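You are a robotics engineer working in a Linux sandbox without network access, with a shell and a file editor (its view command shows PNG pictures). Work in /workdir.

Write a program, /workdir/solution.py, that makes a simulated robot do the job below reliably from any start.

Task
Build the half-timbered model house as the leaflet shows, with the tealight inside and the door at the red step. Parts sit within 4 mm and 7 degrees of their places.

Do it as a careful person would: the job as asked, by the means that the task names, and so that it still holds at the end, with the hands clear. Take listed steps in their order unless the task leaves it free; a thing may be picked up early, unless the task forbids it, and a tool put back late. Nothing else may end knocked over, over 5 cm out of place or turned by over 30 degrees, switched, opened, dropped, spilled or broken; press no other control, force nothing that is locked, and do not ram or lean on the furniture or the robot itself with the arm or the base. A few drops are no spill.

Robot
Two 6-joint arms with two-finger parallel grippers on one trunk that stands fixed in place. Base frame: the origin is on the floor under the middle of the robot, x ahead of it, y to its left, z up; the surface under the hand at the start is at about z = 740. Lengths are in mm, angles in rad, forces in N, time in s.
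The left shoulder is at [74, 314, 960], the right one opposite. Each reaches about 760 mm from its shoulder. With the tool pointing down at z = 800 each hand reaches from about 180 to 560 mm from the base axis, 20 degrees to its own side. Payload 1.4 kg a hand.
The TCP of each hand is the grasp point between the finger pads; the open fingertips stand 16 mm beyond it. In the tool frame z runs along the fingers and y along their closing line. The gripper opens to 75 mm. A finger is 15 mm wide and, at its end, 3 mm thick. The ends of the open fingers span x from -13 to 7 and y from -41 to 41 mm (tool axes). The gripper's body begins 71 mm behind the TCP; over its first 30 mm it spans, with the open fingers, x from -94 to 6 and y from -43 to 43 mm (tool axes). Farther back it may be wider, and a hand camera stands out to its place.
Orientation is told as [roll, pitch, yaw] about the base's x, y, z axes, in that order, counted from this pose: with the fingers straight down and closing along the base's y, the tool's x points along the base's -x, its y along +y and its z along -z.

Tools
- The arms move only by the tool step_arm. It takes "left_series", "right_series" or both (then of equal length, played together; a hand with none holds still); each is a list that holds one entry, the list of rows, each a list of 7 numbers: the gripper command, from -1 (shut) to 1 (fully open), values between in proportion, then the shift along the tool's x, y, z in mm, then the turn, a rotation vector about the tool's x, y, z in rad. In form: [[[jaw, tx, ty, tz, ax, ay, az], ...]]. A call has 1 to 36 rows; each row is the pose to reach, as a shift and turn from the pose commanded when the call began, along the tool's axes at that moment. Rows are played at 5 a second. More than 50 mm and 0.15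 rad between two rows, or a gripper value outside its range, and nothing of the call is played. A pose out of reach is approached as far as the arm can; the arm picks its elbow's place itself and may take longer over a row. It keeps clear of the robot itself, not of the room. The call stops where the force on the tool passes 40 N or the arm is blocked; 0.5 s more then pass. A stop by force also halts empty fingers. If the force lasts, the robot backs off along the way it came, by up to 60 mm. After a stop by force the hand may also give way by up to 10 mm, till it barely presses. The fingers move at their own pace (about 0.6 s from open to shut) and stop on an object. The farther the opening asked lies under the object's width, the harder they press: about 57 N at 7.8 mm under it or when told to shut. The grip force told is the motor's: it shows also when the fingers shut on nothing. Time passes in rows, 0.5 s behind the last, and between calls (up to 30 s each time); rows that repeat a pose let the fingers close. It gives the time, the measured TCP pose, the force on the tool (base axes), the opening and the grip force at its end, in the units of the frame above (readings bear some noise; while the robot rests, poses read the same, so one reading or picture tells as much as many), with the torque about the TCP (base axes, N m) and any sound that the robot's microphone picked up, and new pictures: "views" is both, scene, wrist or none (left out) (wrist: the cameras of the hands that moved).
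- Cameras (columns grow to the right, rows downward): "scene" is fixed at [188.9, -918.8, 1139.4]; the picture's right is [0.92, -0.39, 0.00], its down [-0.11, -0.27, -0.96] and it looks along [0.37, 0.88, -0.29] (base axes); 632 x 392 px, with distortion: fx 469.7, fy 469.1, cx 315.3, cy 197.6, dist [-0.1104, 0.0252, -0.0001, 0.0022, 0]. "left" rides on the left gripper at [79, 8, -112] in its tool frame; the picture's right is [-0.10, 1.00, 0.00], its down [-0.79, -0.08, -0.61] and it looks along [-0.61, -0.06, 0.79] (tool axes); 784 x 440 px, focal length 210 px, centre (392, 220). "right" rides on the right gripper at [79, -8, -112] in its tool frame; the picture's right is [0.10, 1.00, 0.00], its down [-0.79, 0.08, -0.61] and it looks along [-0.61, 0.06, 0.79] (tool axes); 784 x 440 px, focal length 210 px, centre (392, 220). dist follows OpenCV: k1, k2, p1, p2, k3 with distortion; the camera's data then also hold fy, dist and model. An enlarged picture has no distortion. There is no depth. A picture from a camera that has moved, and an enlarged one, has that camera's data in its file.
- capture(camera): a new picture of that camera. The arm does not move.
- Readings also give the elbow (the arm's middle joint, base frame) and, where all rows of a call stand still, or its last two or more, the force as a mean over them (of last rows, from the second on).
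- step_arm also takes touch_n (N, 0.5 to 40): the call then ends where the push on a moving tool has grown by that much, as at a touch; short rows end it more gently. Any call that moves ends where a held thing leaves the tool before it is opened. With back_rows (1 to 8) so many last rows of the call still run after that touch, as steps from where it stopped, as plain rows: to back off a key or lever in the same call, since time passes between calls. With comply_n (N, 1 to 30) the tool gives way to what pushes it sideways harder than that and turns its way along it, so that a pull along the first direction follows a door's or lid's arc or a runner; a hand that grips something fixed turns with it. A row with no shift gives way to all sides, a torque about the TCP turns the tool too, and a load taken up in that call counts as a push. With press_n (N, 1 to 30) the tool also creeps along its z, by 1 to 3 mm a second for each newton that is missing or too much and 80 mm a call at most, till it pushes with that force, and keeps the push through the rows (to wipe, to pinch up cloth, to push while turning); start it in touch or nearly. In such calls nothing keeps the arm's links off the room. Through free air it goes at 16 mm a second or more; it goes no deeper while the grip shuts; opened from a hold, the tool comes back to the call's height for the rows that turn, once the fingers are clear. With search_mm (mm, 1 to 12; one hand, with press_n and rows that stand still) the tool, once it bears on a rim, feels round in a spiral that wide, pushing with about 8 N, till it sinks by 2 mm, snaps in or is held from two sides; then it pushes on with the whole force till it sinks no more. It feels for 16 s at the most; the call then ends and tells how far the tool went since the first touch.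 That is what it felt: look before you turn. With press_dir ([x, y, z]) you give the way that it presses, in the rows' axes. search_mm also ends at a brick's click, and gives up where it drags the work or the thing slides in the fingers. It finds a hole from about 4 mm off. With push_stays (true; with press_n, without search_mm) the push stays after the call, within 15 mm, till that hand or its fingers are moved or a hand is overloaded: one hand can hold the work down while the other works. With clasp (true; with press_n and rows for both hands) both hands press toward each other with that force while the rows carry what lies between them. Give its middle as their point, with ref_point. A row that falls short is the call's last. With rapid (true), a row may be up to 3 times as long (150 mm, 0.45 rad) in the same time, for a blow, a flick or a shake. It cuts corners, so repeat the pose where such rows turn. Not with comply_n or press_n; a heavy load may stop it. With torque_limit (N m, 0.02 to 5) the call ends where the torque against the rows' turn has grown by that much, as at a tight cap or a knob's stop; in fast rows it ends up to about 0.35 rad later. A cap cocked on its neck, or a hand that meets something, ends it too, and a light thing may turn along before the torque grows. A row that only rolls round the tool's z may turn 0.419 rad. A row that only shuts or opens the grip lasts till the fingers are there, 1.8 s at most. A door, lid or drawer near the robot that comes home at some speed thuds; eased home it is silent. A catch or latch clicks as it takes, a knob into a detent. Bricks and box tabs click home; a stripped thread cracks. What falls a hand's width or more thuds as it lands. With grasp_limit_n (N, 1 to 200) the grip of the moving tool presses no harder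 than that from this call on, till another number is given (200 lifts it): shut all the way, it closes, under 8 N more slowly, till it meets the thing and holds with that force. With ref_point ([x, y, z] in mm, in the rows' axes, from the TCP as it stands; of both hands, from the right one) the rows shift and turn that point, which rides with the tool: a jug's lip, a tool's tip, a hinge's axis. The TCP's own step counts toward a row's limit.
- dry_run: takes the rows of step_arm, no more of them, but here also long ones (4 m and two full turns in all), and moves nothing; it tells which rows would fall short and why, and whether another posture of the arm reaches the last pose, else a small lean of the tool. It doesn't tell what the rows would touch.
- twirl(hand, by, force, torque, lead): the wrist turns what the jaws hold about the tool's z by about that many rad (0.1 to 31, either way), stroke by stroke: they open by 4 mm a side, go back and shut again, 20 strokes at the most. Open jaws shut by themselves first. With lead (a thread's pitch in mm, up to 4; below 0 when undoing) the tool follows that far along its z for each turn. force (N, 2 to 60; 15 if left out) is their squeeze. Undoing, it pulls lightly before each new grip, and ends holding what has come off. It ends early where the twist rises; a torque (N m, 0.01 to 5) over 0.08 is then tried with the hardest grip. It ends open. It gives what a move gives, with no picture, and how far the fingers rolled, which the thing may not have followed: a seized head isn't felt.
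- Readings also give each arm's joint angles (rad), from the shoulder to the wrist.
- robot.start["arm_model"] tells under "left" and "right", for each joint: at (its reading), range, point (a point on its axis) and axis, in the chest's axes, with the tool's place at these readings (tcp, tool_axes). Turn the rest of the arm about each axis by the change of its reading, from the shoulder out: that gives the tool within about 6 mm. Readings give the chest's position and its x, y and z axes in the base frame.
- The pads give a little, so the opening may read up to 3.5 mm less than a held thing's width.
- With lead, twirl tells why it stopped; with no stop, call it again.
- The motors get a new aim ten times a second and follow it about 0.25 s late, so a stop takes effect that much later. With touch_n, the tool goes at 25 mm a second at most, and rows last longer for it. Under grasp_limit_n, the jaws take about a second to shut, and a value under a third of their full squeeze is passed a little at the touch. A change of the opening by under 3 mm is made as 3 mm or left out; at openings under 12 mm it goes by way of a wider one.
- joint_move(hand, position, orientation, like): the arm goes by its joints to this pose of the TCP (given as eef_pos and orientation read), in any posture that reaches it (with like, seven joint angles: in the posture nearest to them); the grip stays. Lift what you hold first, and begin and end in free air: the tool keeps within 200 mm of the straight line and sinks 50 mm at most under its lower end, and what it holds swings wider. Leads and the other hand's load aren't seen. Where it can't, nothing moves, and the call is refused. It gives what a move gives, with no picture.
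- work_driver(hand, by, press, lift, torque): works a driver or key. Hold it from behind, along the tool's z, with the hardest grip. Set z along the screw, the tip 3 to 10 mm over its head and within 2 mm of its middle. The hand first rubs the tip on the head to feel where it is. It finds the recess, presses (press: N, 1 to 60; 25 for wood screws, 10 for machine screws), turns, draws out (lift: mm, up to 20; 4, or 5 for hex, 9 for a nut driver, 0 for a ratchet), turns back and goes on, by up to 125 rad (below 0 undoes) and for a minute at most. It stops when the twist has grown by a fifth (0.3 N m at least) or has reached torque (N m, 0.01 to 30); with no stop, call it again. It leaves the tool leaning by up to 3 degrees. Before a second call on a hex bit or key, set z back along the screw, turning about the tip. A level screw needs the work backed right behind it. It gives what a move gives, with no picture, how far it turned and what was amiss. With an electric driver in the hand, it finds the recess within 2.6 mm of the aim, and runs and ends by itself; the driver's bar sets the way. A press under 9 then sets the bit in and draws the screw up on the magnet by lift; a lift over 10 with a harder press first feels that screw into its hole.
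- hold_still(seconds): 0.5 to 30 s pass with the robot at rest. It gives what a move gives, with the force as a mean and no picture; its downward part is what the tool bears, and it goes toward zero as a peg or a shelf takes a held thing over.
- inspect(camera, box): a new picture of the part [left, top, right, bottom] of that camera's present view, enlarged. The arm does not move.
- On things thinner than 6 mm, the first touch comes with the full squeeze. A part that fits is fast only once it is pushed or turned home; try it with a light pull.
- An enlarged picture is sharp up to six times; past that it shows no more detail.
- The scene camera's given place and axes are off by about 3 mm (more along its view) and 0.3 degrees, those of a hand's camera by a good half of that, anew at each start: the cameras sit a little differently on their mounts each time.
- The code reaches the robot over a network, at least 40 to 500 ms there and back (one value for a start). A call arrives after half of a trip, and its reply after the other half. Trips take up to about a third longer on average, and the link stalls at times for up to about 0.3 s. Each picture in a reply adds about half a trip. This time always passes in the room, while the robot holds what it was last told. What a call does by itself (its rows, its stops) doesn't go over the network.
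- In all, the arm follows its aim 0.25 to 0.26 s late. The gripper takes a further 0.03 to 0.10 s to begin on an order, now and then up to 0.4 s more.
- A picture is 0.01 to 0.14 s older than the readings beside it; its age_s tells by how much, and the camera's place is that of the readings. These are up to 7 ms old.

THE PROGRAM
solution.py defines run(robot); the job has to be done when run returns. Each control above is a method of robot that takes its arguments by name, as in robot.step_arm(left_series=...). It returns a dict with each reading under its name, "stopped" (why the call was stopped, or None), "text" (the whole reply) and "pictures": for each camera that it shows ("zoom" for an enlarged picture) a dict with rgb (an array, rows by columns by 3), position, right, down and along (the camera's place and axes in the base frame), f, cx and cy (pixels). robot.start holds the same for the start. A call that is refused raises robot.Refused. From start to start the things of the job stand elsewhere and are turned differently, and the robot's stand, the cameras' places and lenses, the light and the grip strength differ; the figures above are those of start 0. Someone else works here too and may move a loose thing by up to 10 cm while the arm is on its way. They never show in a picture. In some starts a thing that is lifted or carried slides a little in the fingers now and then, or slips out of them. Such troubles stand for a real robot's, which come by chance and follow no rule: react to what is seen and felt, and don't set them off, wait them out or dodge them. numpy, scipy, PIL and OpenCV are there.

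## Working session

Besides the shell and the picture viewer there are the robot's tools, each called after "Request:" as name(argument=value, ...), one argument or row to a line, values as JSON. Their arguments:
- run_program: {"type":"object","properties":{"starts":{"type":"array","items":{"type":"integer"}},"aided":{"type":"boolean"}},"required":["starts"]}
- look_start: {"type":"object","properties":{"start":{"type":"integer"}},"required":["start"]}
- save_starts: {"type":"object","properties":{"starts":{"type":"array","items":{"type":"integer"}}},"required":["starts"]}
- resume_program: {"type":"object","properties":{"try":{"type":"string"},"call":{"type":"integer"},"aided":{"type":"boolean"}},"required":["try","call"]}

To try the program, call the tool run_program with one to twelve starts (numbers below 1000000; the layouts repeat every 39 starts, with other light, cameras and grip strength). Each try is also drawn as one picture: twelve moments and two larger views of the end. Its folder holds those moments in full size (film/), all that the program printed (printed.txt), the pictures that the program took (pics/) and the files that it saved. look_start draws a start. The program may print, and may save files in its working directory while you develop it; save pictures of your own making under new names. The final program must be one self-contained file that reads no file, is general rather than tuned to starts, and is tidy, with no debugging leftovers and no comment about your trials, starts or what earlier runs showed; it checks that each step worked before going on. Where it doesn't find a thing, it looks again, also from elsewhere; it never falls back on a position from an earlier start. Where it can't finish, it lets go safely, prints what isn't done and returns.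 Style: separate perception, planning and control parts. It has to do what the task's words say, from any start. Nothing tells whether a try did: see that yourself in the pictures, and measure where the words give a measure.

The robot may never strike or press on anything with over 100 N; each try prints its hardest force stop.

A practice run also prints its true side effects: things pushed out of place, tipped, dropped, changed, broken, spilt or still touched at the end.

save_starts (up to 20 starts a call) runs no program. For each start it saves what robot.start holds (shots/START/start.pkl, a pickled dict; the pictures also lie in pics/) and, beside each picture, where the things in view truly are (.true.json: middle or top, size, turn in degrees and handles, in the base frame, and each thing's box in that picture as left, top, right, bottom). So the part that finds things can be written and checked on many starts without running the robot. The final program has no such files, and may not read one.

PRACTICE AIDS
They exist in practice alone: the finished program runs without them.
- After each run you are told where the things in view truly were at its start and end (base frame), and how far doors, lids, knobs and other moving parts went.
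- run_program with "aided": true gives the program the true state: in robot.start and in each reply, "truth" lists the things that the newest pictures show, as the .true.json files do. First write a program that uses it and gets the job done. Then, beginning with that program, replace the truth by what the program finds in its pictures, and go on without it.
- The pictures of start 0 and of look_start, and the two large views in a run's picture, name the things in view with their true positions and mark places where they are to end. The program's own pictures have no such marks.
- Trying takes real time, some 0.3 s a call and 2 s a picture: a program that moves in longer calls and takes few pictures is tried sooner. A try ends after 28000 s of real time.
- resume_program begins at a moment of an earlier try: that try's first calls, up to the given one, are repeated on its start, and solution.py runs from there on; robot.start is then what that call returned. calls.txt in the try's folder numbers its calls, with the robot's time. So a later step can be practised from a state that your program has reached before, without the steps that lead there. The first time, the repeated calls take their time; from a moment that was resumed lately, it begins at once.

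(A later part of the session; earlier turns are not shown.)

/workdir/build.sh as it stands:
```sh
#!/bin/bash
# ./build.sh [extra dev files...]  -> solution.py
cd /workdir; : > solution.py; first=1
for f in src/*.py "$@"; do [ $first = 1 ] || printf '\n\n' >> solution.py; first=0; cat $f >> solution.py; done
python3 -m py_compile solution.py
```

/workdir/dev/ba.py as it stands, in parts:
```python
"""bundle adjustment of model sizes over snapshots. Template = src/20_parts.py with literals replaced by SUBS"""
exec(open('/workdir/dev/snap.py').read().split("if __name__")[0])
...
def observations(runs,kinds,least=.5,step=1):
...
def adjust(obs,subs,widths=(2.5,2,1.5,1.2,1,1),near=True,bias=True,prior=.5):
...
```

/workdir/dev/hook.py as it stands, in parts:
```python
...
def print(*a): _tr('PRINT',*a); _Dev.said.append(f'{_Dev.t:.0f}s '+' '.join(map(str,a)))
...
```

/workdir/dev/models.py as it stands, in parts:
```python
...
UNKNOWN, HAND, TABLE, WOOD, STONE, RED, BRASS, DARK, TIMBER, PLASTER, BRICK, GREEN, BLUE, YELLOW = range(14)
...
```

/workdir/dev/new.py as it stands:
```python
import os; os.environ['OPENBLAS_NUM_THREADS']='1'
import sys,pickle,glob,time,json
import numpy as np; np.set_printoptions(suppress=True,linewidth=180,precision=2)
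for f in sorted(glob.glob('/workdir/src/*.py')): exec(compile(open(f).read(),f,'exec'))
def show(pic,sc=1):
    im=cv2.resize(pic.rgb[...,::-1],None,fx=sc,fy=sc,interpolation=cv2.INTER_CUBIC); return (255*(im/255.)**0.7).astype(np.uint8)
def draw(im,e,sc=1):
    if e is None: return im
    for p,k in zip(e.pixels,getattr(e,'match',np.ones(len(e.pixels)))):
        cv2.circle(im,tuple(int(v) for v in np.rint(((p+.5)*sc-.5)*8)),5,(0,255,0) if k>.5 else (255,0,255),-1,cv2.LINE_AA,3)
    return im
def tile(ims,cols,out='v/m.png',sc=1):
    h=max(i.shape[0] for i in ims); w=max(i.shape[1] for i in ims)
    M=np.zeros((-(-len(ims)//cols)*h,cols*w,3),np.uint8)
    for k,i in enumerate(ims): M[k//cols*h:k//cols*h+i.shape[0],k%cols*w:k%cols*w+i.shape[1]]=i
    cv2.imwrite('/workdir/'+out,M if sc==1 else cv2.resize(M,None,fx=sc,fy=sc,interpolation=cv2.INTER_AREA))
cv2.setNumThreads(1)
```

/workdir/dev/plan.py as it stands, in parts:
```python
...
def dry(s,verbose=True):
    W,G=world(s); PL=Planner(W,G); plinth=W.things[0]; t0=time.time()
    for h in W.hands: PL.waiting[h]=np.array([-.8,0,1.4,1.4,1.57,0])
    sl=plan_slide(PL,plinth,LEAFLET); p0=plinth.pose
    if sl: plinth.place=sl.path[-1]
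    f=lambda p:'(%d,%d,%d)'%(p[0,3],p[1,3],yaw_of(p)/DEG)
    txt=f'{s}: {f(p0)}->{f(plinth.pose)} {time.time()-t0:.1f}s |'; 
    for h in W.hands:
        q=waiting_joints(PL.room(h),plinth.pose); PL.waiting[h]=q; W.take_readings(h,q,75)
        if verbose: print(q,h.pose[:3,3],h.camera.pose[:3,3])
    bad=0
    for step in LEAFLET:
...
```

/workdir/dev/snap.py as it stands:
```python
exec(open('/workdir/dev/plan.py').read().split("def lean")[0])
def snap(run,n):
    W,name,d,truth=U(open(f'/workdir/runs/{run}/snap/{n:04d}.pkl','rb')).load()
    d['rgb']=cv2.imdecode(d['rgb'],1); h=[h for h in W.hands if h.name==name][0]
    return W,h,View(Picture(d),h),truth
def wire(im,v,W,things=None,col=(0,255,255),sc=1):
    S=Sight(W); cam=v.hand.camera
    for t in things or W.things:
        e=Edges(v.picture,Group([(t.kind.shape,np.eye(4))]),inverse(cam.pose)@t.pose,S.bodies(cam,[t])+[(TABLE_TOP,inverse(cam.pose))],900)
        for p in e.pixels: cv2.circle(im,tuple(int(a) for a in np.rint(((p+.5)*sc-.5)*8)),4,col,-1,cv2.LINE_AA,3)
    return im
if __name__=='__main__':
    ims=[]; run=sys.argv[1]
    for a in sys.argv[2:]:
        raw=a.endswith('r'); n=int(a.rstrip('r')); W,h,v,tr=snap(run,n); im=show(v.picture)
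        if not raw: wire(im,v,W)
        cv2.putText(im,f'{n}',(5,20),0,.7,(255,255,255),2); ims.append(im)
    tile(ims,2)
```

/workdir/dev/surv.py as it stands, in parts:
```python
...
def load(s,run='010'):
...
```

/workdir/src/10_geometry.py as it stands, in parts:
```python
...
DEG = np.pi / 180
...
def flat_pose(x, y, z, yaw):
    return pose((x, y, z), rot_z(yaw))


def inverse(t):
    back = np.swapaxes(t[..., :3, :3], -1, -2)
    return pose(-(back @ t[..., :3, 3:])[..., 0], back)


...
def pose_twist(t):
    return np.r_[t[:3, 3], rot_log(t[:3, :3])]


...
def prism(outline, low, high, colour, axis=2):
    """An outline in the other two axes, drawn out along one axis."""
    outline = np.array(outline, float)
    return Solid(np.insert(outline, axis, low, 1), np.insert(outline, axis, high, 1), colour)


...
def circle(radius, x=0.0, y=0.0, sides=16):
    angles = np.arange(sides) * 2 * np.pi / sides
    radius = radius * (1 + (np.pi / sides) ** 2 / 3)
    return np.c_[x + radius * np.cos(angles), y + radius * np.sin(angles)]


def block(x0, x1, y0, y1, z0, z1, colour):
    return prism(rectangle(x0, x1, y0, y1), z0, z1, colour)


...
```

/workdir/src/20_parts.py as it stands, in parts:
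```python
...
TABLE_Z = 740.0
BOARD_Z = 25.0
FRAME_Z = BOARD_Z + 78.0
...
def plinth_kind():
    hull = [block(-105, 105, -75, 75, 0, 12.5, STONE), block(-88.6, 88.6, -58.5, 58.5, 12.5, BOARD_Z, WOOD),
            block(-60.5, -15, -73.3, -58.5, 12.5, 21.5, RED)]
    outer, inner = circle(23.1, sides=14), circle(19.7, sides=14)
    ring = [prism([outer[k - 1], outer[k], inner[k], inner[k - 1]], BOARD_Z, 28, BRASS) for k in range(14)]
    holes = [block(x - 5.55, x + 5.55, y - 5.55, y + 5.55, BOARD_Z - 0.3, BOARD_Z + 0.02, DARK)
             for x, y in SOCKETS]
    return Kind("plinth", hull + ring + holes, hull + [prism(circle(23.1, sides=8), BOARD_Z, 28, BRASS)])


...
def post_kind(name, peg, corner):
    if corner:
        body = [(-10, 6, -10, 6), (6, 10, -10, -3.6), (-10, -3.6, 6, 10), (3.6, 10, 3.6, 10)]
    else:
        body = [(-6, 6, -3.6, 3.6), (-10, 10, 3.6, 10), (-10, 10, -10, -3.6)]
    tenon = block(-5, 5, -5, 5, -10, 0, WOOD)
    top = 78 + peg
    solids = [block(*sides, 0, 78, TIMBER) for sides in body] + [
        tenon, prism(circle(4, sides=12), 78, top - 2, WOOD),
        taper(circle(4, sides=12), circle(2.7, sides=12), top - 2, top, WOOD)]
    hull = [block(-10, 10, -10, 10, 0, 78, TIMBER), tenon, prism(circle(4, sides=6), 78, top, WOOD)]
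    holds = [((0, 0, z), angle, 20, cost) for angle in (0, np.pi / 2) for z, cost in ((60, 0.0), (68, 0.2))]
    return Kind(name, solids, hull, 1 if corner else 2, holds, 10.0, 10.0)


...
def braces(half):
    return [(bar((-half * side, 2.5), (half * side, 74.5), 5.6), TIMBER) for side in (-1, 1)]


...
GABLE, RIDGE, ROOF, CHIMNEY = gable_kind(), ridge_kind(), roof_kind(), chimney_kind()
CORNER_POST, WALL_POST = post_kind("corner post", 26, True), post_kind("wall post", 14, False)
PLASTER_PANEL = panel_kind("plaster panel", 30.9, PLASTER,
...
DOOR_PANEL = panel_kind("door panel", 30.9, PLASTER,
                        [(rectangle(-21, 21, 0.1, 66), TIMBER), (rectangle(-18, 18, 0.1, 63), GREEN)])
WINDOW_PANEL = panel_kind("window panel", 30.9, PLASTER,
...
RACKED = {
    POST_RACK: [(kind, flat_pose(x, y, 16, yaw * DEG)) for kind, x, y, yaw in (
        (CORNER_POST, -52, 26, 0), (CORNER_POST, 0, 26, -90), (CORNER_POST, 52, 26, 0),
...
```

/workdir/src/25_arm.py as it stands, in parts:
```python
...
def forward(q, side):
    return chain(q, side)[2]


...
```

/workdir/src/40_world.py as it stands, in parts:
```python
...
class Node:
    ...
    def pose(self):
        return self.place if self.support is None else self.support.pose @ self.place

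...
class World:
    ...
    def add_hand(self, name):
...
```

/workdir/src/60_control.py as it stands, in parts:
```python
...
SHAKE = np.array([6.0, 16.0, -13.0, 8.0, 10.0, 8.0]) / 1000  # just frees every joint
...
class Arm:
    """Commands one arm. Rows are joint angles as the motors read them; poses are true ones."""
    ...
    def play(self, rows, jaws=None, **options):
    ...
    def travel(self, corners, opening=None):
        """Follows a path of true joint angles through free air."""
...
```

```bash
cd /workdir && python3 - <<'E'
s=open('src/20_parts.py').read()
def R(a,b):
    global s
    assert a in s,a
    s=s.replace(a,b)
R("BOARD_Z = 25.0","BOARD_Z = 24.0")
R("""    hull = [block(-105, 105, -75, 75, 0, 12.5, STONE), block(-88.6, 88.6, -58.5, 58.5, 12.5, BOARD_Z, WOOD),
            block(-60.5, -15, -73.3, -58.5, 12.5, 21.5, RED)]
    outer, inner = circle(23.1, sides=14), circle(19.7, sides=14)
    ring = [prism([outer[k - 1], outer[k], inner[k], inner[k - 1]], BOARD_Z, 28, BRASS) for k in range(14)]
    holes = [block(x - 5.55, x + 5.55, y - 5.55, y + 5.55,""","""    hull = [block(-104.5, 104.5, -74.6, 74.6, 0, 12, STONE), block(-88, 88, -58, 58, 12, BOARD_Z, WOOD),
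            block(-59.8, -15.2, -72.8, -58, 12, 20.5, RED)]
    outer, inner = circle(22.8, sides=14), circle(20, sides=14)
    ring = [prism([outer[k - 1], outer[k], inner[k], inner[k - 1]], BOARD_Z, 27.3, BRASS) for k in range(14)]
    holes = [block(x - 6.45, x + 6.45, y - 6.45, y + 6.45,""")
R("17.8","18.2")
R("body = [(-10, 6, -10, 6), (6, 10, -10, -3.6), (-10, -3.6, 6, 10), (3.6, 10, 3.6, 10)]","body = [(-10, 6, -10, 6), (6, 10, -10, -3.6), (-10, -3.6, 6, 10), (3.6, 10, 3.6, 10)]")
R("tenon = block(-5, 5, -5, 5, -10, 0, WOOD)","tenon = block(-5.8, 5.8, -5.8, 5.8, -11, 0, TIMBER)")
R("holds, 10.0, 10.0)","holds, 11.0, 11.0)")
R('post_kind("corner post", 26, True), post_kind("wall post", 14, False)','post_kind("corner post", 25, True), post_kind("wall post", 13, False)')
R("circle(4, sides=12)","circle(3.9, sides=12)")
R("flat_pose(x, y, 16, yaw * DEG)","flat_pose(x, y, 17, yaw * DEG)")
open('src/20_parts.py','w').write(s)
E
cat > /tmp/b2.py <<'E'
exec(open('/workdir/dev/ba.py').read())
O=observations(['013_start1[2345]'],['post rack','panel rack','timber frame','gable','ridge beam','roof half','chimney','tealight'],least=.45)
sel=lambda k:[o for o in O if o['kind']==k][:70]
adjust(sel('post rack'),[("block(-75, 75, -48, 48, 0, 16, WOOD)","block(-$X=75, $X, -$Y=48, $Y, 0, $Z=16, WOOD)"),("flat_pose(x, y, 17, yaw * DEG)","flat_pose(x*$px=52/52, y*$py=26/26, $zz=17, yaw * DEG)"),("top = 78 + peg","top = 78 + ($p1=25 if corner else $p2=13)"),("(-10, 6, -10, 6), (6, 10, -10, -3.6), (-10, -3.6, 6, 10), (3.6, 10, 3.6, 10)","(-$a=10, $c=6, -$a, $c), ($c, $a, -$a, -$gw=3.6), (-$a, -$gw, $c, $a), ($gw, $a, $gw, $a)")])
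adjust(sel('panel rack'),[("block(-100, 100, -60, 60, 0, 16.7, WOOD)","block(-$X=100, $X, -$Y=60, $Y, 0, $Z=16.7, WOOD)"),("pose((x, y, 4))","pose((x*$px=54/54, y*$py=46/46, 4))"),("30.9","$w1=30.9"),("30.85","($w1-.05)"),("38.45","$w2=38.45"),("5.6), TIMBER","$bw=5.6), TIMBER"),("28.5) +","$b1=28.5) +"),("braces(36)","braces($b2=36)"),("35.5, 41)","$m0=35.5, $m1=41)"),("-21, 21, 0.1, 66","-$d0=21, $d0, 0.1, $d1=66"),("-18, 18, 0.1, 63","-$d2=18, $d2, 0.1, $d3=63"),("-24.7, 24.7, 25.5, 64","-$v0=24.7, $v0, $v1=25.5, $v2=64"),("-12.5, 12.5, 28.5, 61.5","-$v3=12.5, $v3, $v4=28.5, $v5=61.5"),("20.5, 25.5), TIMBER","$v6=20.5, $v1), TIMBER")])
for k in ('timber frame','gable','ridge beam','roof half','chimney','tealight'): print(k,len(sel(k)))
E
time python3 /tmp/b2.py
```

```text
35 views X=75.77(0.12), Y=48.55(0.08), Z=16.75(0.47), px=52.65(0.08), py=26.30(0.05), zz=17.07(0.44), p1=25.09(0.15), p2=13.09(0.14), a=9.97(0.02), c=6.89(0.19), gw=3.71(0.09) bias 0.26(0.07) match 0.511
9 views X=100.05(1.29), Y=61.68(1.22), Z=16.70(1.41), px=53.81(0.36), py=45.83(0.24), w1=30.71(0.20), w2=38.45(1.41), bw=6.88(0.37), b1=28.95(0.67), b2=36.00(1.41), m0=35.41(0.42), m1=41.62(0.44), d0=21.02(0.21), d1=66.76(0.30), d2=17.94(0.16), d3=63.40(0.25), v0=24.70(1.41), v1=26.04(0.85), v2=64.00(1.41), v3=12.50(1.41), v4=28.50(1.41), v5=61.50(1.41), v6=20.96(0.77) bias -0.21(0.19) match 0.614
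timber frame 19
gable 0
ridge beam 6
roof half 3
chimney 0
tealight 19
real	0m34.944s
user	0m33.964s
sys	0m0.937s
```

```bash
cd /workdir && python3 - <<'E'
s=open('src/20_parts.py').read()
s=s.replace("block(-75, 75, -48, 48, 0, 16, WOOD)","block(-75, 75, -48, 48, 0, 16.7, WOOD)").replace("block(-100, 100, -60, 60, 0, 16.7, WOOD)","block(-100, 100, -61, 61, 0, 16.7, WOOD)")
s=s.replace("74.5), 5.6), TIMBER","74.5), 6.8), TIMBER").replace("35.5, 41)","35.4, 41.6)").replace("0.1, 66), TIMBER","0.1, 66.7), TIMBER").replace("0.1, 63), GREEN","0.1, 63.4), GREEN")
open('src/20_parts.py','w').write(s)
E
cat > dev/calls.py <<'E'
import sys,pickle,numpy as np
np.set_printoptions(suppress=True,linewidth=200)
C=pickle.load(open(f'/workdir/runs/{sys.argv[1]}/calls.pkl','rb')); a,b=map(int,sys.argv[2:4])
f=lambda v,d=0:'['+' '.join(f'{x:.{d}f}' for x in v)+']'
for c in C:
    if a<=c['n']<=b and 'side' in c:
        r=c['reply']; n=c['side']; print(c['n'],n[0],len(c['args'].get(n+'_series',[[]])[0]),f(r[n+'_eef_pos'],1),'F',f(r[n+'_force'],1),'w',r[n+'_width'],'q',f(c['read'],2),'cmd-read',f((c['command']-c['read'])*1e3),'sag',f(c['sag']*1e3),'P' if 'press' in c else '')
E
python3 dev/calls.py 013_start14 11 34; python3 dev/calls.py 013_start15 47 66
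```

```text
11 r 9 [375.9 -316.8 944.9] F [0.5 -0.2 0.3] w 75.1 q [-0.31 0.34 1.65 1.17 1.11 0.13] cmd-read [-2 -3 6 -10 -7 2] sag [0 0 0 0 0 0] 
12 l 14 [612.6 56.1 800.0] F [-2.2 1.7 -0.4] w 62.2 q [0.43 1.23 0.65 0.72 1.66 0.15] cmd-read [2 4 10 -16 5 -0] sag [0 0 0 0 0 0] 
14 l 5 [615.2 55.7 775.5] F [1.5 -0.3 -0.4] w 62.2 q [0.43 1.29 0.64 0.69 1.65 0.15] cmd-read [2 9 -7 -2 2 4] sag [0 0 0 0 0 0] 
16 l 9 [618.3 53.2 775.1] F [3.7 -1.0 0.3] w 62.2 q [0.43 1.30 0.61 0.69 1.65 0.16] cmd-read [-1 2 23 -15 0 1] sag [0 0 0 0 0 0] 
17 l 8 [615.3 55.2 762.1] F [3.0 -1.8 -0.9] w 62.2 q [0.43 1.32 0.63 0.67 1.66 0.16] cmd-read [-1 -12 17 -6 -2 -1] sag [-1 1 12 -8 0 1] 
18 l 2 [614.8 55.2 762.1] F [-1.2 0.8 -0.5] w 36.3 q [0.43 1.32 0.63 0.68 1.65 0.16] cmd-read [-1 -12 17 -8 -2 -1] sag [-1 -5 14 -7 -1 -0] 
19 l 5 [614.2 56.0 789.9] F [-2.5 0.6 -0.4] w 36.3 q [0.43 1.31 0.53 0.79 1.65 0.16] cmd-read [0 -26 39 -22 -1 -0] sag [-1 -5 14 -7 -1 -0] 
20 l 7 [471.3 -20.7 803.6] F [0.9 0.1 -1.4] w 36.3 q [0.67 0.82 1.42 0.39 1.61 0.08] cmd-read [2 -17 9 -7 -0 -6] sag [-1 -5 14 -7 -1 -0] 
23 l 9 [471.8 -29.0 790.0] F [3.6 -1.3 -1.7] w 36.3 q [0.68 0.86 1.40 0.36 1.61 0.08] cmd-read [-2 -9 3 1 -1 0] sag [-1 -5 14 -7 -1 -0] 
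26 l 8 [473.8 -28.7 790.0] F [-1.6 0.7 -0.1] w 36.3 q [0.68 0.87 1.40 0.35 1.61 0.08] cmd-read [0 -8 4 -3 2 2] sag [-2 -7 8 -3 -1 0] 
27 l 8 [473.5 -29.2 792.5] F [-2.5 1.0 -1.4] w 36.3 q [0.68 0.86 1.40 0.35 1.61 0.09] cmd-read [-1 -2 -2 -3 -2 -2] sag [-1 -8 6 -3 1 1] 
28 l 8 [475.0 -29.6 792.7] F [-2.1 1.8 0.5] w 36.3 q [0.68 0.86 1.40 0.35 1.61 0.08] cmd-read [0 -1 -3 -0 -2 -2] sag [-1 -5 2 -3 -1 -0] 
29 l 9 [474.9 -29.8 787.9] F [-2.0 1.2 3.1] w 36.3 q [0.68 0.87 1.40 0.34 1.61 0.08] cmd-read [0 14 7 -1 0 -2] sag [-0 -3 -0 -2 -1 -1] P
30 l 21 [474.8 -29.7 788.1] F [-0.3 0.5 3.6] w 36.3 q [0.68 0.87 1.41 0.33 1.61 0.08] cmd-read [1 18 -0 7 2 2] sag [-0 -3 -0 -2 -1 -1] P
31 l 21 [475.0 -29.9 788.0] F [0.4 -1.2 6.0] w 36.3 q [0.68 0.87 1.41 0.33 1.61 0.08] cmd-read [1 17 1 7 4 1] sag [-0 -3 -0 -2 -1 -1] P
32 l 1 [475.1 -30.7 788.9] F [-0.6 0.7 0.9] w 36.3 q [0.68 0.87 1.40 0.34 1.61 0.08] cmd-read [-1 -3 3 -4 -0 -1] sag [-0 -3 -0 -2 -1 -1] 
33 l 2 [475.4 -29.8 788.6] F [-0.5 0.2 0.7] w 56.2 q [0.68 0.87 1.40 0.34 1.61 0.08] cmd-read [0 -2 0 -2 -2 -2] sag [-0 -3 -0 -2 -1 -1] 
34 l 4 [465.0 -22.1 814.5] F [-0.3 1.8 0.1] w 56.2 q [0.68 0.77 1.46 0.37 1.61 0.08] cmd-read [2 -11 14 -8 2 3] sag [-0 -3 -0 -2 -1 -1] 
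47 l 5 [448.4 10.4 824.5] F [-4.0 4.5 -0.3] w 70.2 q [0.74 0.98 1.01 1.12 1.61 -1.27] cmd-read [1 -3 1 -4 -2 1] sag [0 8 -2 2 -3 0] 
49 l 16 [588.4 68.4 789.4] F [2.1 -0.9 0.0] w 62.3 q [0.40 1.07 1.02 0.53 1.53 -0.01] cmd-read [-3 4 -1 -6 -1 3] sag [0 8 -2 2 -3 0] 
51 l 5 [602.2 62.0 769.6] F [-3.9 2.4 0.0] w 62.3 q [0.40 1.18 0.88 0.55 1.52 -0.02] cmd-read [-5 -4 6 1 -4 3] sag [0 8 -2 2 -3 0] 
53 l 8 [602.5 63.5 761.1] F [1.3 -0.3 0.0] w 62.3 q [0.40 1.21 0.85 0.56 1.51 -0.02] cmd-read [-1 -8 6 -5 -3 -2] sag [0 8 -2 2 -3 0] 
54 l 8 [604.8 62.9 764.1] F [-2.3 1.3 1.0] w 62.3 q [0.40 1.21 0.84 0.56 1.51 -0.03] cmd-read [-1 -15 18 -10 -3 -1] sag [-0 0 2 -2 -3 -1] 
55 l 2 [604.0 63.0 763.1] F [0.4 -1.1 0.5] w 36.8 q [0.40 1.21 0.85 0.56 1.51 -0.03] cmd-read [-1 -15 13 -8 -3 1] sag [-1 -8 10 -6 -3 -1] 
56 l 5 [602.8 64.1 777.7] F [1.0 0.2 0.7] w 36.8 q [0.39 1.19 0.82 0.62 1.51 -0.03] cmd-read [0 -23 19 -11 -4 -2] sag [-1 -8 10 -6 -3 -1] 
57 l 9 [447.9 14.4 805.4] F [1.7 -1.3 -0.7] w 36.8 q [0.61 0.68 1.68 0.26 1.47 -0.07] cmd-read [2 -20 13 -10 1 -1] sag [-1 -8 10 -6 -3 -1] 
60 l 9 [445.9 13.0 795.0] F [2.4 -1.9 -0.1] w 36.8 q [0.61 0.69 1.71 0.21 1.47 -0.08] cmd-read [-3 -3 2 -9 -1 1] sag [-1 -8 10 -6 -3 -1] 
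63 l 8 [448.2 14.0 791.0] F [0.3 0.0 -0.3] w 36.8 q [0.61 0.70 1.70 0.21 1.47 -0.08] cmd-read [-0 -6 3 -8 1 2] sag [-2 -6 6 -7 -2 0] 
64 l 8 [447.9 12.9 792.0] F [0.7 -0.6 -0.2] w 36.8 q [0.61 0.70 1.70 0.20 1.48 -0.08] cmd-read [-3 -3 -2 -5 -3 -0] sag [-1 -6 5 -8 -1 1] 
65 l 8 [448.8 14.2 792.1] F [-1.3 0.6 -0.3] w 36.8 q [0.61 0.70 1.70 0.21 1.47 -0.08] cmd-read [1 -1 -4 -4 3 2] sag [-2 -4 1 -6 -2 0] 
66 l 9 [450.0 14.4 788.2] F [-1.7 0.5 2.6] w 36.8 q [0.61 0.71 1.70 0.19 1.48 -0.08] cmd-read [-1 16 3 -3 -3 4] sag [-1 -3 -1 -5 1 1] P
```

```bash
cd /workdir && cat > dev/exp_far.py <<'E'
import pickle
def run(robot):
    W=World(); hands=[W.add_hand(n) for n in ('left','right')]; arms=[Arm(robot,W,h) for h in hands]; log=[]; rng=np.random.default_rng(int(abs(robot.start['left_eef_pos'][0])*10))
    arm=arms[0]; h=arm.hand
    D=np.array([2.2,-2,1.8,-1.6,1.4,-1.2,1,0])[:,None]
    alt=np.array([1,1,-1,-1,1,1,-1,0.])[:,None]
    pats={'old':D*SHAKE,'same':D*np.abs(SHAKE),'mix':D*np.abs(SHAKE)*[1,1,1,-1,1,1],'big':D*SHAKE*1.6,
          'quad':np.abs(D)*np.abs(SHAKE)*np.c_[np.sign(D),np.sign(D),alt,np.sign(D),alt,np.sign(D)]}
    for el in (0.6,0.85,1.3):
        q0=np.array([0.1,1.55-el*0.85,el,0.0,1.57,0]); q0[3]=2.55-q0[1]-q0[2]
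        arm.travel([h.joints,q0])
        for v in (np.array([0,.5,-.8,.35,0,0])*.08,np.array([0,.04,0,0,0,0]),np.array([0,0,.04,0,0,0])):
            for s,n in ((1,1),(-1,1),(1,5),(-1,5)):
                arm.play([q0+s*v]*n); log.append(('step',el,s*v,n,h.read_joints-q0))
        for k in range(5):
            for name,p in pats.items():
                q=q0+rng.normal(size=6)*.015
                arm.play(np.vstack([q+p])); log.append((name,el,h.read_joints-q,pose_twist(inverse(forward(q,h.side))@forward(h.read_joints,h.side)),forward(h.read_joints,h.side)[:3,3]-forward(q,h.side)[:3,3]))
    pickle.dump(log,open('log.pkl','wb'))
E
./build.sh dev/exp_far.py; python3 - <<'E'
exec(open('dev/new.py').read())
for el in (0.6,0.85,1.3):
    q0=np.array([0.1,1.55-el*0.85,el,0.0,1.57,0]); q0[3]=2.55-q0[1]-q0[2]; print(q0,forward(q0,-1)[:3,3])
E
```

```text
[0.1  1.04 0.6  0.91 1.57 0.  ] [649.45 240.72 912.  ]
[0.1  0.83 0.85 0.87 1.57 0.  ] [617.74 243.91 947.66]
[0.1  0.45 1.3  0.8  1.57 0.  ] [539.1  251.8  990.36]
```

Request:
run_program(
  starts=[14,15],
)

```text
start 14: the program ran to its end; ended at 238 s after 115 calls; force stops 0; side effects: none; picture: runs/014_start14/film.png
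truly, at the start (base frame, mm): house plinth middle [478.0, -26.0, 754.0], turned -94.0 degrees; electric tealight middle [618.0, 56.0, 756.0], turned -164.0 degrees; corner post middle [316.0, 426.0, 803.0], turned 18.0 degrees; corner post middle [365.0, 442.0, 803.0], turned -72.0 degrees; corner post middle [415.0, 459.0, 803.0], turned 18.0 degrees; corner post middle [332.0, 377.0, 803.0], turned -72.0 degrees; wall post middle [382.0, 393.0, 797.0], turned 18.0 degrees; wall post middle [431.0, 410.0, 797.0], turned -72.0 degrees; door panel middle [457.0, 265.0, 783.0], turned -91.0 degrees; window panel middle [455.0, 157.0, 783.0], turned -91.0 degrees; plaster panel middle [503.0, 264.0, 783.0], turned -91.0 degrees; plaster panel middle [501.0, 156.0, 783.0], turned -91.0 degrees; brick panel middle [549.0, 263.0, 783.0], turned -91.0 degrees; brick panel middle [547.0, 155.0, 783.0], turned -91.0 degrees; timber frame middle [289.0, -180.0, 747.0], turned -89.0 degrees; house gable middle [396.0, -410.0, 777.0], turned 121.0 degrees
truly, at the end (base frame, mm): house plinth middle [478.0, -26.0, 754.0], turned -94.0 degrees; electric tealight middle [618.0, 56.0, 756.0], turned -164.0 degrees; corner post middle [316.0, 426.0, 803.0], turned 18.0 degrees; corner post middle [365.0, 442.0, 803.0], turned -72.0 degrees; corner post middle [415.0, 459.0, 803.0], turned 18.0 degrees; corner post middle [332.0, 377.0, 803.0], turned -72.0 degrees; wall post middle [382.0, 393.0, 797.0], turned 18.0 degrees; wall post middle [431.0, 410.0, 797.0], turned -72.0 degrees; door panel middle [457.0, 265.0, 783.0], turned -91.0 degrees; window panel middle [455.0, 157.0, 783.0], turned -91.0 degrees; plaster panel middle [503.0, 264.0, 783.0], turned -91.0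 degrees; plaster panel middle [501.0, 156.0, 783.0], turned -91.0 degrees; brick panel middle [549.0, 263.0, 783.0], turned -91.0 degrees; brick panel middle [547.0, 155.0, 783.0], turned -91.0 degrees; timber frame middle [289.0, -180.0, 747.0], turned -89.0 degrees; house gable middle [396.0, -410.0, 777.0], turned 121.0 degrees

start 15: the program ran to its end; ended at 231 s after 115 calls; force stops 0; side effects: none; picture: runs/014_start15/film.png
truly, at the start (base frame, mm): house plinth middle [467.0, 19.0, 754.0], turned -91.0 degrees; electric tealight middle [608.0, 62.0, 756.0], turned 80.0 degrees; corner post middle [363.0, 478.0, 803.0], turned 7.0 degrees; corner post middle [414.0, 484.0, 803.0], turned -83.0 degrees; corner post middle [466.0, 490.0, 803.0], turned 7.0 degrees; corner post middle [369.0, 426.0, 803.0], turned -83.0 degrees; wall post middle [421.0, 433.0, 797.0], turned 7.0 degrees; wall post middle [472.0, 439.0, 797.0], turned -83.0 degrees; door panel middle [453.0, 302.0, 783.0], turned -88.0 degrees; window panel middle [456.0, 194.0, 783.0], turned -88.0 degrees; plaster panel middle [499.0, 303.0, 783.0], turned -88.0 degrees; plaster panel middle [502.0, 195.0, 783.0], turned -88.0 degrees; brick panel middle [545.0, 304.0, 783.0], turned -88.0 degrees; brick panel middle [548.0, 196.0, 783.0], turned -88.0 degrees; timber frame middle [412.0, -228.0, 747.0], turned 150.0 degrees; house gable middle [483.0, -388.0, 777.0], turned -104.0 degrees
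truly, at the end (base frame, mm): house plinth middle [467.0, 19.0, 754.0], turned -91.0 degrees; electric tealight middle [608.0, 62.0, 756.0], turned 80.0 degrees; corner post middle [363.0, 478.0, 803.0], turned 7.0 degrees; corner post middle [414.0, 484.0, 803.0], turned -83.0 degrees; corner post middle [466.0, 490.0, 803.0], turned 7.0 degrees; corner post middle [369.0, 426.0, 803.0], turned -83.0 degrees; wall post middle [421.0, 433.0, 797.0], turned 7.0 degrees; wall post middle [472.0, 439.0, 797.0], turned -83.0 degrees; door panel middle [453.0, 302.0, 783.0], turned -88.0 degrees; window panel middle [456.0, 194.0, 783.0], turned -88.0 degrees; plaster panel middle [499.0, 303.0, 783.0], turned -88.0 degrees; plaster panel middle [502.0, 195.0, 783.0], turned -88.0 degrees; brick panel middle [545.0, 304.0, 783.0], turned -88.0 degrees; brick panel middle [548.0, 196.0, 783.0], turned -88.0 degrees; timber frame middle [412.0, -228.0, 747.0], turned 150.0 degrees; house gable middle [483.0, -388.0, 777.0], turned -104.0 degrees
```

```bash
cd /workdir && python3 - <<'E'
import pickle,numpy as np
f=lambda v,d=0:'['+' '.join(f'{x:5.{d}f}' for x in v)+']'
L=pickle.load(open('runs/014_start14/log.pkl','rb'))
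for l in L:
    if l[0]=='step': print(l[1],f(l[2][1:4]*1e3),l[3],f(l[4][1:4]*1e3))
L+=pickle.load(open('runs/014_start15/log.pkl','rb'))
for el in (.6,.85,1.3):
  for name in ('old','same','mix','big','quad'):
    a=np.array([l[2] for l in L if l[0]==name and l[1]==el])*1e3; c=np.array([l[4] for l in L if l[0]==name and l[1]==el])
    print(el,f'{name:5s}','mean',f(a.mean(0)),'sd',f(a.std(0),1),'xyz mean',f(c.mean(0),1),'sd',f(c.std(0),1))
E
```

```text
0.6 [   40   -64    28] 1 [   19   -44    16]
0.6 [  -40    64   -28] 1 [  -12    48   -12]
0.6 [   40   -64    28] 5 [    5   -28     3]
0.6 [  -40    64   -28] 5 [   -9    51   -16]
0.6 [   40     0     0] 1 [   19     1     0]
0.6 [  -40    -0    -0] 1 [    3   -29    19]
0.6 [   40     0     0] 5 [   27   -20    14]
0.6 [  -40    -0    -0] 5 [  -30    14    -3]
0.6 [    0    40     0] 1 [  -25    72   -16]
0.6 [   -0   -40    -0] 1 [  -12   -35     2]
0.6 [    0    40     0] 5 [   -1    27    10]
0.6 [   -0   -40    -0] 5 [    4   -56    12]
0.85 [   40   -64    28] 1 [   20   -43    13]
0.85 [  -40    64   -28] 1 [  -10    54   -13]
0.85 [   40   -64    28] 5 [   19   -47    12]
0.85 [  -40    64   -28] 5 [  -17    59   -18]
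0.85 [   40     0     0] 1 [   13    22   -10]
0.85 [  -40    -0    -0] 1 [  -17    12    -2]
0.85 [   40     0     0] 5 [   23     9    -4]
0.85 [  -40    -0    -0] 5 [   -7    -5     4]
0.85 [    0    40     0] 1 [   -6    30     1]
0.85 [   -0   -40    -0] 1 [   -6   -34     1]
0.85 [    0    40     0] 5 [   -3    19     1]
0.85 [   -0   -40    -0] 5 [    9   -77    16]
1.3 [   40   -64    28] 1 [   19   -36     8]
1.3 [  -40    64   -28] 1 [  -25    68   -24]
1.3 [   40   -64    28] 5 [   19   -42    13]
1.3 [  -40    64   -28] 5 [  -18    60   -19]
1.3 [   40     0     0] 1 [   21    20   -14]
1.3 [  -40    -0    -0] 1 [  -20     9    -5]
1.3 [   40     0     0] 5 [   16    12    -6]
1.3 [  -40    -0    -0] 5 [  -27    12    -4]
1.3 [    0    40     0] 1 [  -20    33    -2]
1.3 [   -0   -40    -0] 1 [  -14   -11    -7]
1.3 [    0    40     0] 5 [  -14    39    -5]
1.3 [   -0   -40    -0] 5 [  -11   -31    -2]
0.6 old   mean [    1     7    -5     0     1     1] sd [  0.7   6.5  11.7   6.1   2.1   1.5] xyz mean [  0.4  -0.4  -2.1] sd [  1.0   0.5   4.4]
0.6 same  mean [   -0     8    -9     7     1     1] sd [  3.3  10.5  21.8  12.2   3.3   2.9] xyz mean [ -0.4   0.3  -2.3] sd [  1.4   1.8   4.5]
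0.6 mix   mean [    1     5    -5     3     1     0] sd [  1.6   9.7  14.8   7.3   2.1   2.1] xyz mean [  0.0  -0.2  -1.7] sd [  1.4   0.9   4.6]
0.6 big   mean [    0     3    -0     1     2     1] sd [  2.7  11.4  21.2  11.4   2.2   2.4] xyz mean [ -0.3   0.0  -1.8] sd [  1.1   1.5   3.6]
0.6 quad  mean [   -0     5    -8     4    -1     1] sd [  1.4  11.2  25.4  15.1   1.9   2.0] xyz mean [  0.2  -0.1  -0.6] sd [  1.3   0.8   4.2]
0.85 old   mean [    1     5    -2     3     1     0] sd [  2.1   4.8   8.9   5.3   2.2   2.2] xyz mean [ -0.4  -0.2  -1.9] sd [  0.8   1.0   2.2]
0.85 same  mean [    1     0     7     1     2     1] sd [  2.4   5.9  13.8   5.9   3.0   1.9] xyz mean [ -1.5  -0.2  -2.5] sd [  1.5   1.2   3.6]
0.85 mix   mean [    0     4    -4     4     0     1] sd [  1.2   6.6  12.9   7.0   1.7   1.8] xyz mean [ -0.2  -0.1  -1.4] sd [  1.2   0.7   3.9]
0.85 big   mean [    1     6    -4     3     3     2] sd [  2.2   6.5  11.0   5.7   1.8   2.1] xyz mean [ -0.0  -0.2  -2.2] sd [  1.0   1.1   1.3]
0.85 quad  mean [    1     3     2     1    -0     2] sd [  1.6   7.0   9.0   6.4   1.9   2.4] xyz mean [ -0.8  -0.6  -2.4] sd [  0.4   0.8   2.5]
1.3 old   mean [    2     2     3     0     2     2] sd [  1.8   3.1   6.8   4.0   1.7   1.5] xyz mean [ -0.7  -0.4  -2.0] sd [  0.7   0.8   1.1]
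1.3 same  mean [   -0     1     8    -1     0     0] sd [  2.1   4.8   9.0   4.4   2.0   2.0] xyz mean [ -1.5   0.3  -3.2] sd [  1.4   0.8   1.3]
1.3 mix   mean [    2     3     6    -3     3     3] sd [  2.7   3.5   8.5   4.1   2.5   1.9] xyz mean [ -0.6  -0.6  -2.9] sd [  1.2   1.1   2.5]
1.3 big   mean [    1     3     3    -1     2     2] sd [  1.1   2.9   5.0   3.9   1.9   2.4] xyz mean [ -0.2  -0.2  -2.4] sd [  0.5   0.5   0.5]
1.3 quad  mean [    0     1     5    -1    -0     0] sd [  2.3   3.9   9.3   4.2   3.4   2.2] xyz mean [ -0.8  -0.0  -1.9] sd [  1.2   1.0   1.7]
```

```bash
cd /workdir && for s in 14 15; do grep "SET\|work\|press\|settle\|DONE\|PRINT" runs/013_start$s/trace.txt | cut -c1-150 | sed -n '/SET corner/,$p'; done
```

```text
  83.1 c43  SET corner post (436,50,764 y-94) cost 0.2 
  88.3 c46    work [-10.6 1.0 33.4][0.7 2.3 0.3] sd [0.80 0.20 0.60 0.14 0.49 0.24]
  92.2 c47    settle miss [-0.1 0.1 -0.6] [0.1 0.1 -0.2] sag [-1 -4 3 -4 -0 1]
  92.2 c49    work [2.7 -0.9 15.6][-0.1 0.1 -0.1] sd [0.18 0.13 0.20 0.10 0.26 0.20]
  95.9 c50    settle miss [0.3 -0.5 -0.4] [-0.0 -0.2 -0.0] sag [-1 -3 1 -1 -1 1]
  98.4 c51    press 8 [-1.4 -1.0 2.8][-0.2 -0.1 -0.0] F [-0.2, 0.0, -0.7] w 19.2
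 100.8 c52    press 8 [-1.0 -1.6 -1.7][-0.4 0.1 0.2] F [-1.9, 1.0, 3.2] w 19.2
 105.0 c57  PRINT the corner post stands 4.1 mm and 1 degrees off
 120.1 c63    settle miss [-0.4 -0.2 0.1] [0.0 -0.1 0.0] sag [-2 -2 -1 -1 -1 1]
 123.1 c65  SET corner post (527,42,764 y176) cost 0.2 
 128.3 c68    work [-6.2 -0.8 31.7][-0.0 -0.3 0.7] sd [0.38 0.25 0.42 0.18 0.38 0.47]
 132.7 c69    settle miss [-1.3 2.3 -3.2] [0.4 0.4 0.0] sag [-1 -4 -2 -1 -2 2]
 132.7 c71    work [2.7 -1.2 15.4][-0.2 1.2 -0.6] sd [0.22 0.17 0.24 0.13 0.22 0.34]
 141.0 c74    settle miss [0.5 0.5 1.1] [-0.0 -0.1 0.1] sag [-2 4 -5 -1 -2 1]
 143.5 c75    press 8 [-0.1 -0.4 -2.2][0.0 -0.4 0.1] F [1.9, 0.1, 0.0] w 19.2
 145.9 c76    press 8 [-0.6 -0.4 -3.4][0.1 -0.1 -0.1] F [3.9, -1.5, 6.4] w 19.2
 150.8 c81  PRINT the corner post stands 4.8 mm and 1 degrees off
 167.7 c88    settle miss [-1.0 -0.0 0.7] [-0.1 0.1 0.0] sag [0 -1 -0 -2 0 -0]
 170.6 c90  SET corner post (421,-103,764 y-5) cost 0.2 
 174.5 c93    work [-1.2 -6.7 28.7][-1.2 1.0 -0.4] sd [0.22 0.30 0.23 0.29 0.16 0.40]
 178.1 c94    settle miss [-0.1 0.1 0.1] [-0.0 -0.0 -0.1] sag [0 -1 -1 -2 -1 -1]
 178.1 c96    work [1.5 -1.1 16.0][0.7 -0.2 -0.5] sd [0.14 0.19 0.17 0.23 0.12 0.28]
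 186.0 c99    settle miss [0.4 0.0 0.6] [-0.1 0.2 0.2] sag [1 -3 0 -6 -0 3]
 188.5 c100   press 8 [0.7 0.9 9.6][0.4 -0.3 -0.1] F [-0.7, -0.7, 2.6] w 19.2
 193.4 c101   press 20 [0.9 1.5 9.6][0.4 -0.4 -0.2] F [1.1, -0.2, 3.5] w 19.2
 198.2 c102   press 20 [1.4 1.2 9.7][0.2 -0.3 -0.3] F [0.5, 0.7, 4.6] w 19.2
 200.7 c103   settle miss [0.8 1.4 -0.7] [0.1 -0.2 0.0] sag [-0 -4 -0 -2 -0 2]
 200.7 c105   work [2.8 -0.7 15.3][-0.1 -0.5 -0.1] sd [0.14 0.22 0.21 0.35 0.11 0.24]
 208.6 c108   settle miss [-0.6 0.6 -0.2] [0.1 0.2 0.0] sag [2 -3 -0 -2 1 1]
 211.1 c109   press 8 [-3.0 -0.0 3.2][-0.1 0.2 0.3] F [0.3, 0.1, -0.4] w 19.2
 213.6 c110   press 8 [-2.7 -0.6 -1.1][-0.1 0.3 0.2] F [0.2, 0.0, 4.5] w 19.2
 217.6 c115 DONE corner post [-1.2 -0.3 -0.1][-0.1 -0.5 -0.0]
 234.6 c122   settle miss [-0.4 0.6 0.1] [-0.1 0.0 -0.0] sag [0 -0 0 -4 -0 2]
 237.6 c124 SET corner post (435,39,764 y-94) cost 0.2 
 242.3 c127   work [-1.7 4.8 30.6][0.4 0.0 0.6] sd [0.23 0.17 0.21 0.13 0.22 0.25]
 246.0 c128   settle miss [0.7 0.0 -1.9] [0.2 -0.1 0.1] sag [1 -2 0 -2 -2 1]
 246.0 c130   work [1.7 -0.2 15.4][0.4 -0.5 0.4] sd [0.68 0.14 0.51 0.10 0.41 0.22]
 254.0 c133   settle miss [-2.1 -0.0 -2.0] [0.2 0.3 -0.0] sag [0 -7 3 -5 -0 -2]
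 256.5 c134   press 8 [-0.8 -2.0 3.7][-0.3 0.0 -0.1] F [-2.3, 2.4, -1.3] w 19.2
 258.9 c135   press 8 [-0.8 -1.8 -1.6][-0.3 -0.1 -0.2] F [-1.1, 1.6, 5.6] w 19.2
 263.3 c140 PRINT the corner post stands 6.6 mm and 1 degrees off
 263.3 c140 PRINT Not done: the corner post, and all that follows it.
 140.7 c82  SET corner post (408,90,764 y-86) cost 0.2 
 145.3 c85    work [-4.4 4.2 34.7][-0.2 -0.1 0.6] sd [0.23 0.20 0.22 0.13 0.15 0.27]
 148.9 c86    settle miss [0.7 -0.9 -0.7] [0.0 -0.0 -0.1] sag [0 -4 1 -1 -1 3]
 148.9 c88    work [1.4 0.3 15.2][-0.1 -0.5 -0.1] sd [0.16 0.14 0.17 0.11 0.13 0.20]
 156.6 c91    settle miss [-0.6 1.1 -0.1] [0.1 0.0 -0.0] sag [-0 -4 -4 -1 -2 -0]
 159.1 c92    press 8 [-0.3 -1.2 5.4][0.0 -0.0 -0.0] F [0.1, -0.6, 0.7] w 19.1
 161.5 c93    press 8 [-1.1 -0.2 -1.4][-0.3 0.1 -0.1] F [0.1, -0.1, 2.6] w 19.1
 165.5 c98  DONE corner post [-0.1 -0.0 0.1][-0.1 0.1 -0.4]
 177.9 c104   settle miss [1.9 -0.2 0.3] [0.1 -0.2 0.1] sag [-1 -6 2 -2 -1 -2]
 180.8 c106 SET corner post (496,97,764 y-176) cost 0.2 
 185.3 c109   work [-1.7 0.5 33.2][0.1 -2.0 0.5] sd [0.41 0.27 0.51 0.18 0.36 0.48]
 188.9 c110   settle miss [-1.6 -0.3 -2.0] [-0.2 0.3 -0.2] sag [-1 -7 -1 -0 1 -1]
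 188.9 c112   work [2.0 1.0 13.4][0.3 -0.6 -0.7] sd [0.23 0.18 0.27 0.13 0.22 0.41]
 196.7 c115   settle miss [0.1 1.6 -1.3] [0.2 -0.1 0.2] sag [-0 -6 -3 -1 -3 -0]
 199.1 c116   press 8 [0.8 -0.9 1.5][-0.1 -0.2 0.0] F [-1.2, 1.4, -1.1] w 19.1
 201.5 c117   press 8 [1.9 0.5 -1.7][-0.1 -0.4 -0.2] F [-2.7, 1.7, 2.8] w 19.1
 205.6 c122 DONE corner post [-0.2 0.2 -0.1][-0.0 0.2 0.1]
 217.4 c128   settle miss [0.9 -1.0 1.0] [0.3 -0.1 0.1] sag [-1 -1 -4 -1 -3 -3]
 220.2 c130 SET corner post (417,-59,765 y4) cost 0.2 
 224.9 c133   work [8.2 3.4 35.7][1.1 -1.7 -0.1] sd [0.20 0.21 0.22 0.16 0.16 0.30]
 228.7 c134   settle miss [0.4 -2.3 -1.2] [-0.3 -0.0 -0.2] sag [-2 -3 -4 3 -2 -2]
 228.7 c136   work [-0.5 -2.9 13.7][-0.2 -0.1 -0.2] sd [0.15 0.15 0.17 0.12 0.12 0.22]
 236.4 c139   settle miss [0.9 0.0 1.1] [-0.2 0.0 0.0] sag [1 -3 -10 6 0 1]
 238.8 c140   press 8 [-1.7 -1.8 8.5][-0.2 0.1 -0.2] F [-1.8, 2.4, 0.2] w 19.1
 243.6 c141   press 20 [-0.6 0.3 2.4][0.0 0.4 0.0] F [-3.0, 4.3, -1.2] w 19.1
 246.0 c142   press 8 [-1.1 0.0 -1.3][0.1 0.4 -0.1] F [-0.8, 1.4, 3.8] w 19.1
 250.2 c147 DONE corner post [-0.1 -0.2 -0.2][0.1 -0.1 -0.3]
 263.1 c153   settle miss [1.6 -1.0 1.0] [0.0 -0.3 -0.2] sag [-2 -2 -5 4 2 1]
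 266.2 c155 SET corner post (506,-53,765 y94) cost 0.7 
 273.5 c159   work [4.9 -5.6 28.6][-0.2 -0.7 1.2] sd [0.25 0.19 0.21 0.16 0.28 0.44]
 276.9 c160   settle miss [1.9 0.6 -0.6] [0.1 -0.1 0.2] sag [-1 -8 5 -1 1 1]
 276.9 c162   work [-1.2 -1.6 16.0][-0.2 -0.2 -0.1] sd [0.17 0.14 0.17 0.12 0.22 0.31]
 284.9 c165   settle miss [0.8 -1.4 4.5] [-0.1 -0.5 0.1] sag [-1 -9 25 -15 -3 -1]
 287.3 c166   press 8 [1.7 -0.9 -0.9][0.1 -0.3 -0.1] F [-0.4, -0.7, 1.9] w 19.1
 289.7 c167   press 8 [0.3 0.6 -1.8][-0.1 0.3 0.1] F [2.6, -1.6, 5.0] w 19.1
 293.4 c172 DONE corner post [-0.6 -0.2 -0.2][0.1 -0.0 0.1]
 293.4 c172 PRINT Not done: the wall post, and all that follows it.
```

```bash
cd /workdir && sed -i 's/sl=plan_slide(PL,plinth,LEAFLET);/sl=None if os.environ.get("NOSLIDE") else plan_slide(PL,plinth,LEAFLET);/' dev/plan.py && (NOSLIDE=1 python3 dev/plan.py 0 1 2 3 4 5 6 7 > /tmp/a.txt & NOSLIDE=1 python3 dev/plan.py 8 9 10 11 12 13 14 15 > /tmp/b.txt; wait; cat /tmp/a.txt /tmp/b.txt); python3 - <<'E'
import json,numpy as np
o=[]
for s in range(39):
    T=json.load(open(f'/workdir/shots/{s}/pics/000_scene.true.json'))['things']; p=[t for t in T if t['name']=='house plinth'][0]; o.append((s,int(p['centre'][0]),int(p['centre'][1]),int(p['yaw'])))
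print(o)
E
```

```text
0: (399,57,151)->(399,57,151) 0.0s | teL2 coL0 coL0 coL0 coL0 waL0 waL0 plL1 plL1 brL0 **brick panel ['(500,244,-99)']** wiL1 doL1 tiR0 gaR0 gaR1 riL6~45 roR0 ro>L2 roL1 chR3 6s
1: (468,72,-84)->(468,72,-84) 0.0s | teL3 coL0 coL0 coL0 coL1 waL0 waL0 plL1 plL2 brL0 brL1 wiL1 doL1 tiL0 gaR1 gaR2 **ridge beam ['(583,80,87)']** roR0 **roof half ['(617,329,-64)']** chR1 4s
2: (449,59,-30)->(449,59,-30) 0.0s | teL2 coL0 coL0 coL0 co>L0 coL0 waL0 waL0 plL1 plL1 brL1 **brick panel ['(549,264,-85)']** wiL1 doL1 tiR1 gaR1 **gable ['(727,-449,-8)']** riL6~45 roR1 ro>L2 roL2 chR1 5s
3: (420,5,-83)->(420,5,-83) 0.0s | teL2 coL0 coL0 coL0 coL1 waL0 waL0 plL1 plL1 brL0 brL1 wiL1 doL1 tiR0 gaR1 gaR2 riL2 roR1 **roof half ['(709,314,-158)']** **chimney ['(672,-37,73)']** 4s
4: (456,-27,-85)->(456,-27,-85) 0.0s | **tealight ['(635,147,-76)']** coL0 coL0 coL1 co>L0 coR1 waL0 waL1 plL2 **plaster panel ['(519,147,-89)']** brL1 **brick panel ['(565,148,-89)']** wiL1 doL1 tiR0 gaR1 gaR7~45 riR6~45 ro>L2 roL2 **roof half ['(619,-287,89)']** chL1 7s
5: (356,12,72)->(356,12,72) 0.0s | teL1 coL0 coL0 coL0 coL0 waL0 waL0 plL1 plL1 brL0 brL0 wiL1 doL1 tiR0 gaR0 gaR1 riR1 roL1 **roof half ['(606,-216,-83)']** chR0 4s
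6: (436,16,-95)->(436,16,-95) 0.0s | teL4 coL0!4 coL0 coL0 coL1 waL0 waL0 plL2 plL2 brL0 brL1 wiL1 doL1 tiL0 gaR0 gaR6~45 ri>R1 riL1 roR0 **roof half ['(701,295,-110)']** chR1 6s
7: (437,-89,26)->(437,-89,26) 0.0s | **tealight ['(666,-31,-36)']** coL0 coL0 coL2 co>L0 coL1 waL0 waL1 plL2 plR2 brL1 brL2 wiR2 do>L0 doR2 tiR0 gaR0 ga>R3~15 gaL1 riR3 roL1 ro>R0 roR2 chR0 9s
8: (378,-23,15)->(378,-23,15) 0.0s | teL3 coL0 coL0 coL0 coL0 waL0 waL0 plL1 plL1 brL0 brL0 wiL1 doL1 tiR0 gaR0 gaR1 riL1 roR1 roL1 chR0 4s
9: (428,125,-8)->(428,125,-8) 0.0s | teL2 coL0 coL0 coL0 coL0 waL0 waL0 plL1 plL1 brL0 brL1 wiL1 doL1 tiR1 gaR1 **gable ['(727,-109,178)']** riL4~15 roL1 roR1 chR1 4s
10: (463,-91,-94)->(463,-91,-94) 0.0s | teL2 coL0 coL1 coL1 **corner post ['(422,389,-124)']** waL1 waL1 plR1 plR3 brL1 brR1 wiR1 doL1 tiR2 gaR1 gaR1 **ridge beam ['(586,-49,86)']** roR0 **roof half ['(769,177,37)']** chR1 5s
11: (373,-45,107)->(373,-45,107) 0.0s | teL2 coL0 coL0 coL1 coL1 waL0 waL0 plL1 plL1 brL0 **brick panel ['(545,154,-88)']** wiL1 doL1 tiR0 gaR0 gaR0 riR3 roL2 **roof half ['(700,-298,-91)']** chR1 6s
12: (347,1,-107)->(347,1,-107) 0.0s | teL2 coL0 coL0 coL0 coL0 waL0 waL0 plL1 plL1 brL0 brL0 wiL1 doL1 tiR0 gaR1 gaR1 riL1 ro>R1 roR0 **roof half ['(645,314,-98)']** chR1 5s
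13: (356,4,-160)->(356,4,-160) 0.0s | teL2 coL0 coL0 coL0 coL0 waL0 waL0 plL1 plL1 brL0 brL0 wiL1 doL1 tiR0 gaR0 gaR5~15 riL2 roR1 **roof half ['(638,295,-84)']** chR0 6s
14: (475,-27,-94)->(475,-27,-94) 0.0s | teL2 coL0 coL1 coL1 coL2 waL0 waL1 **plaster panel ['(501,263,-91)', '(498,155,-91)']** brL0 brL3 wiL1 doL1 tiL5~30 gaR1 gaR6~45 **ridge beam ['(591,-118,91)']** roR0 **roof half ['(633,258,-97)']** chR1 8s
15: (469,18,-90)->(469,18,-90) 0.0s | teL2 coL0 coL0 coL1 co>L0 coL1 waL0 waL0 **plaster panel ['(498,304,-88)', '(501,196,-88)']** brL0 brL2 wiL1 doL1 tiR0 gaR0 gaR1 riL1 roR1 **roof half ['(649,307,104)']** chR1 7s
[(0, 392, 59, 152), (1, 468, 72, -84), (2, 451, 59, -31), (3, 420, 5, -84), (4, 459, -28, -86), (5, 353, 11, 72), (6, 436, 19, -95), (7, 436, -87, 26), (8, 379, -22, 16), (9, 431, 122, -8), (10, 456, -92, -95), (11, 371, -46, 108), (12, 345, 2, -108), (13, 353, 4, -161), (14, 478, -26, -94), (15, 467, 19, -91), (16, 379, -117, -164), (17, 423, -5, 99), (18, 470, 110, -90), (19, 314, -34, 19), (20, 501, -80, -92), (21, 260, 88, -99), (22, 369, -99, -35), (23, 462, 6, -93), (24, 399, 154, 177), (25, 434, -9, -177), (26, 509, -26, -92), (27, 371, 53, 158), (28, 484, 8, -97), (29, 320, 78, -95), (30, 378, -65, 164), (31, 459, -16, 0), (32, 573, -100, -88), (33, 493, 10, -97), (34, 303, -6, 153), (35, 427, 26, -18), (36, 408, -54, 173), (37, 468, 74, 169), (38, 419, 106, -108)]
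```

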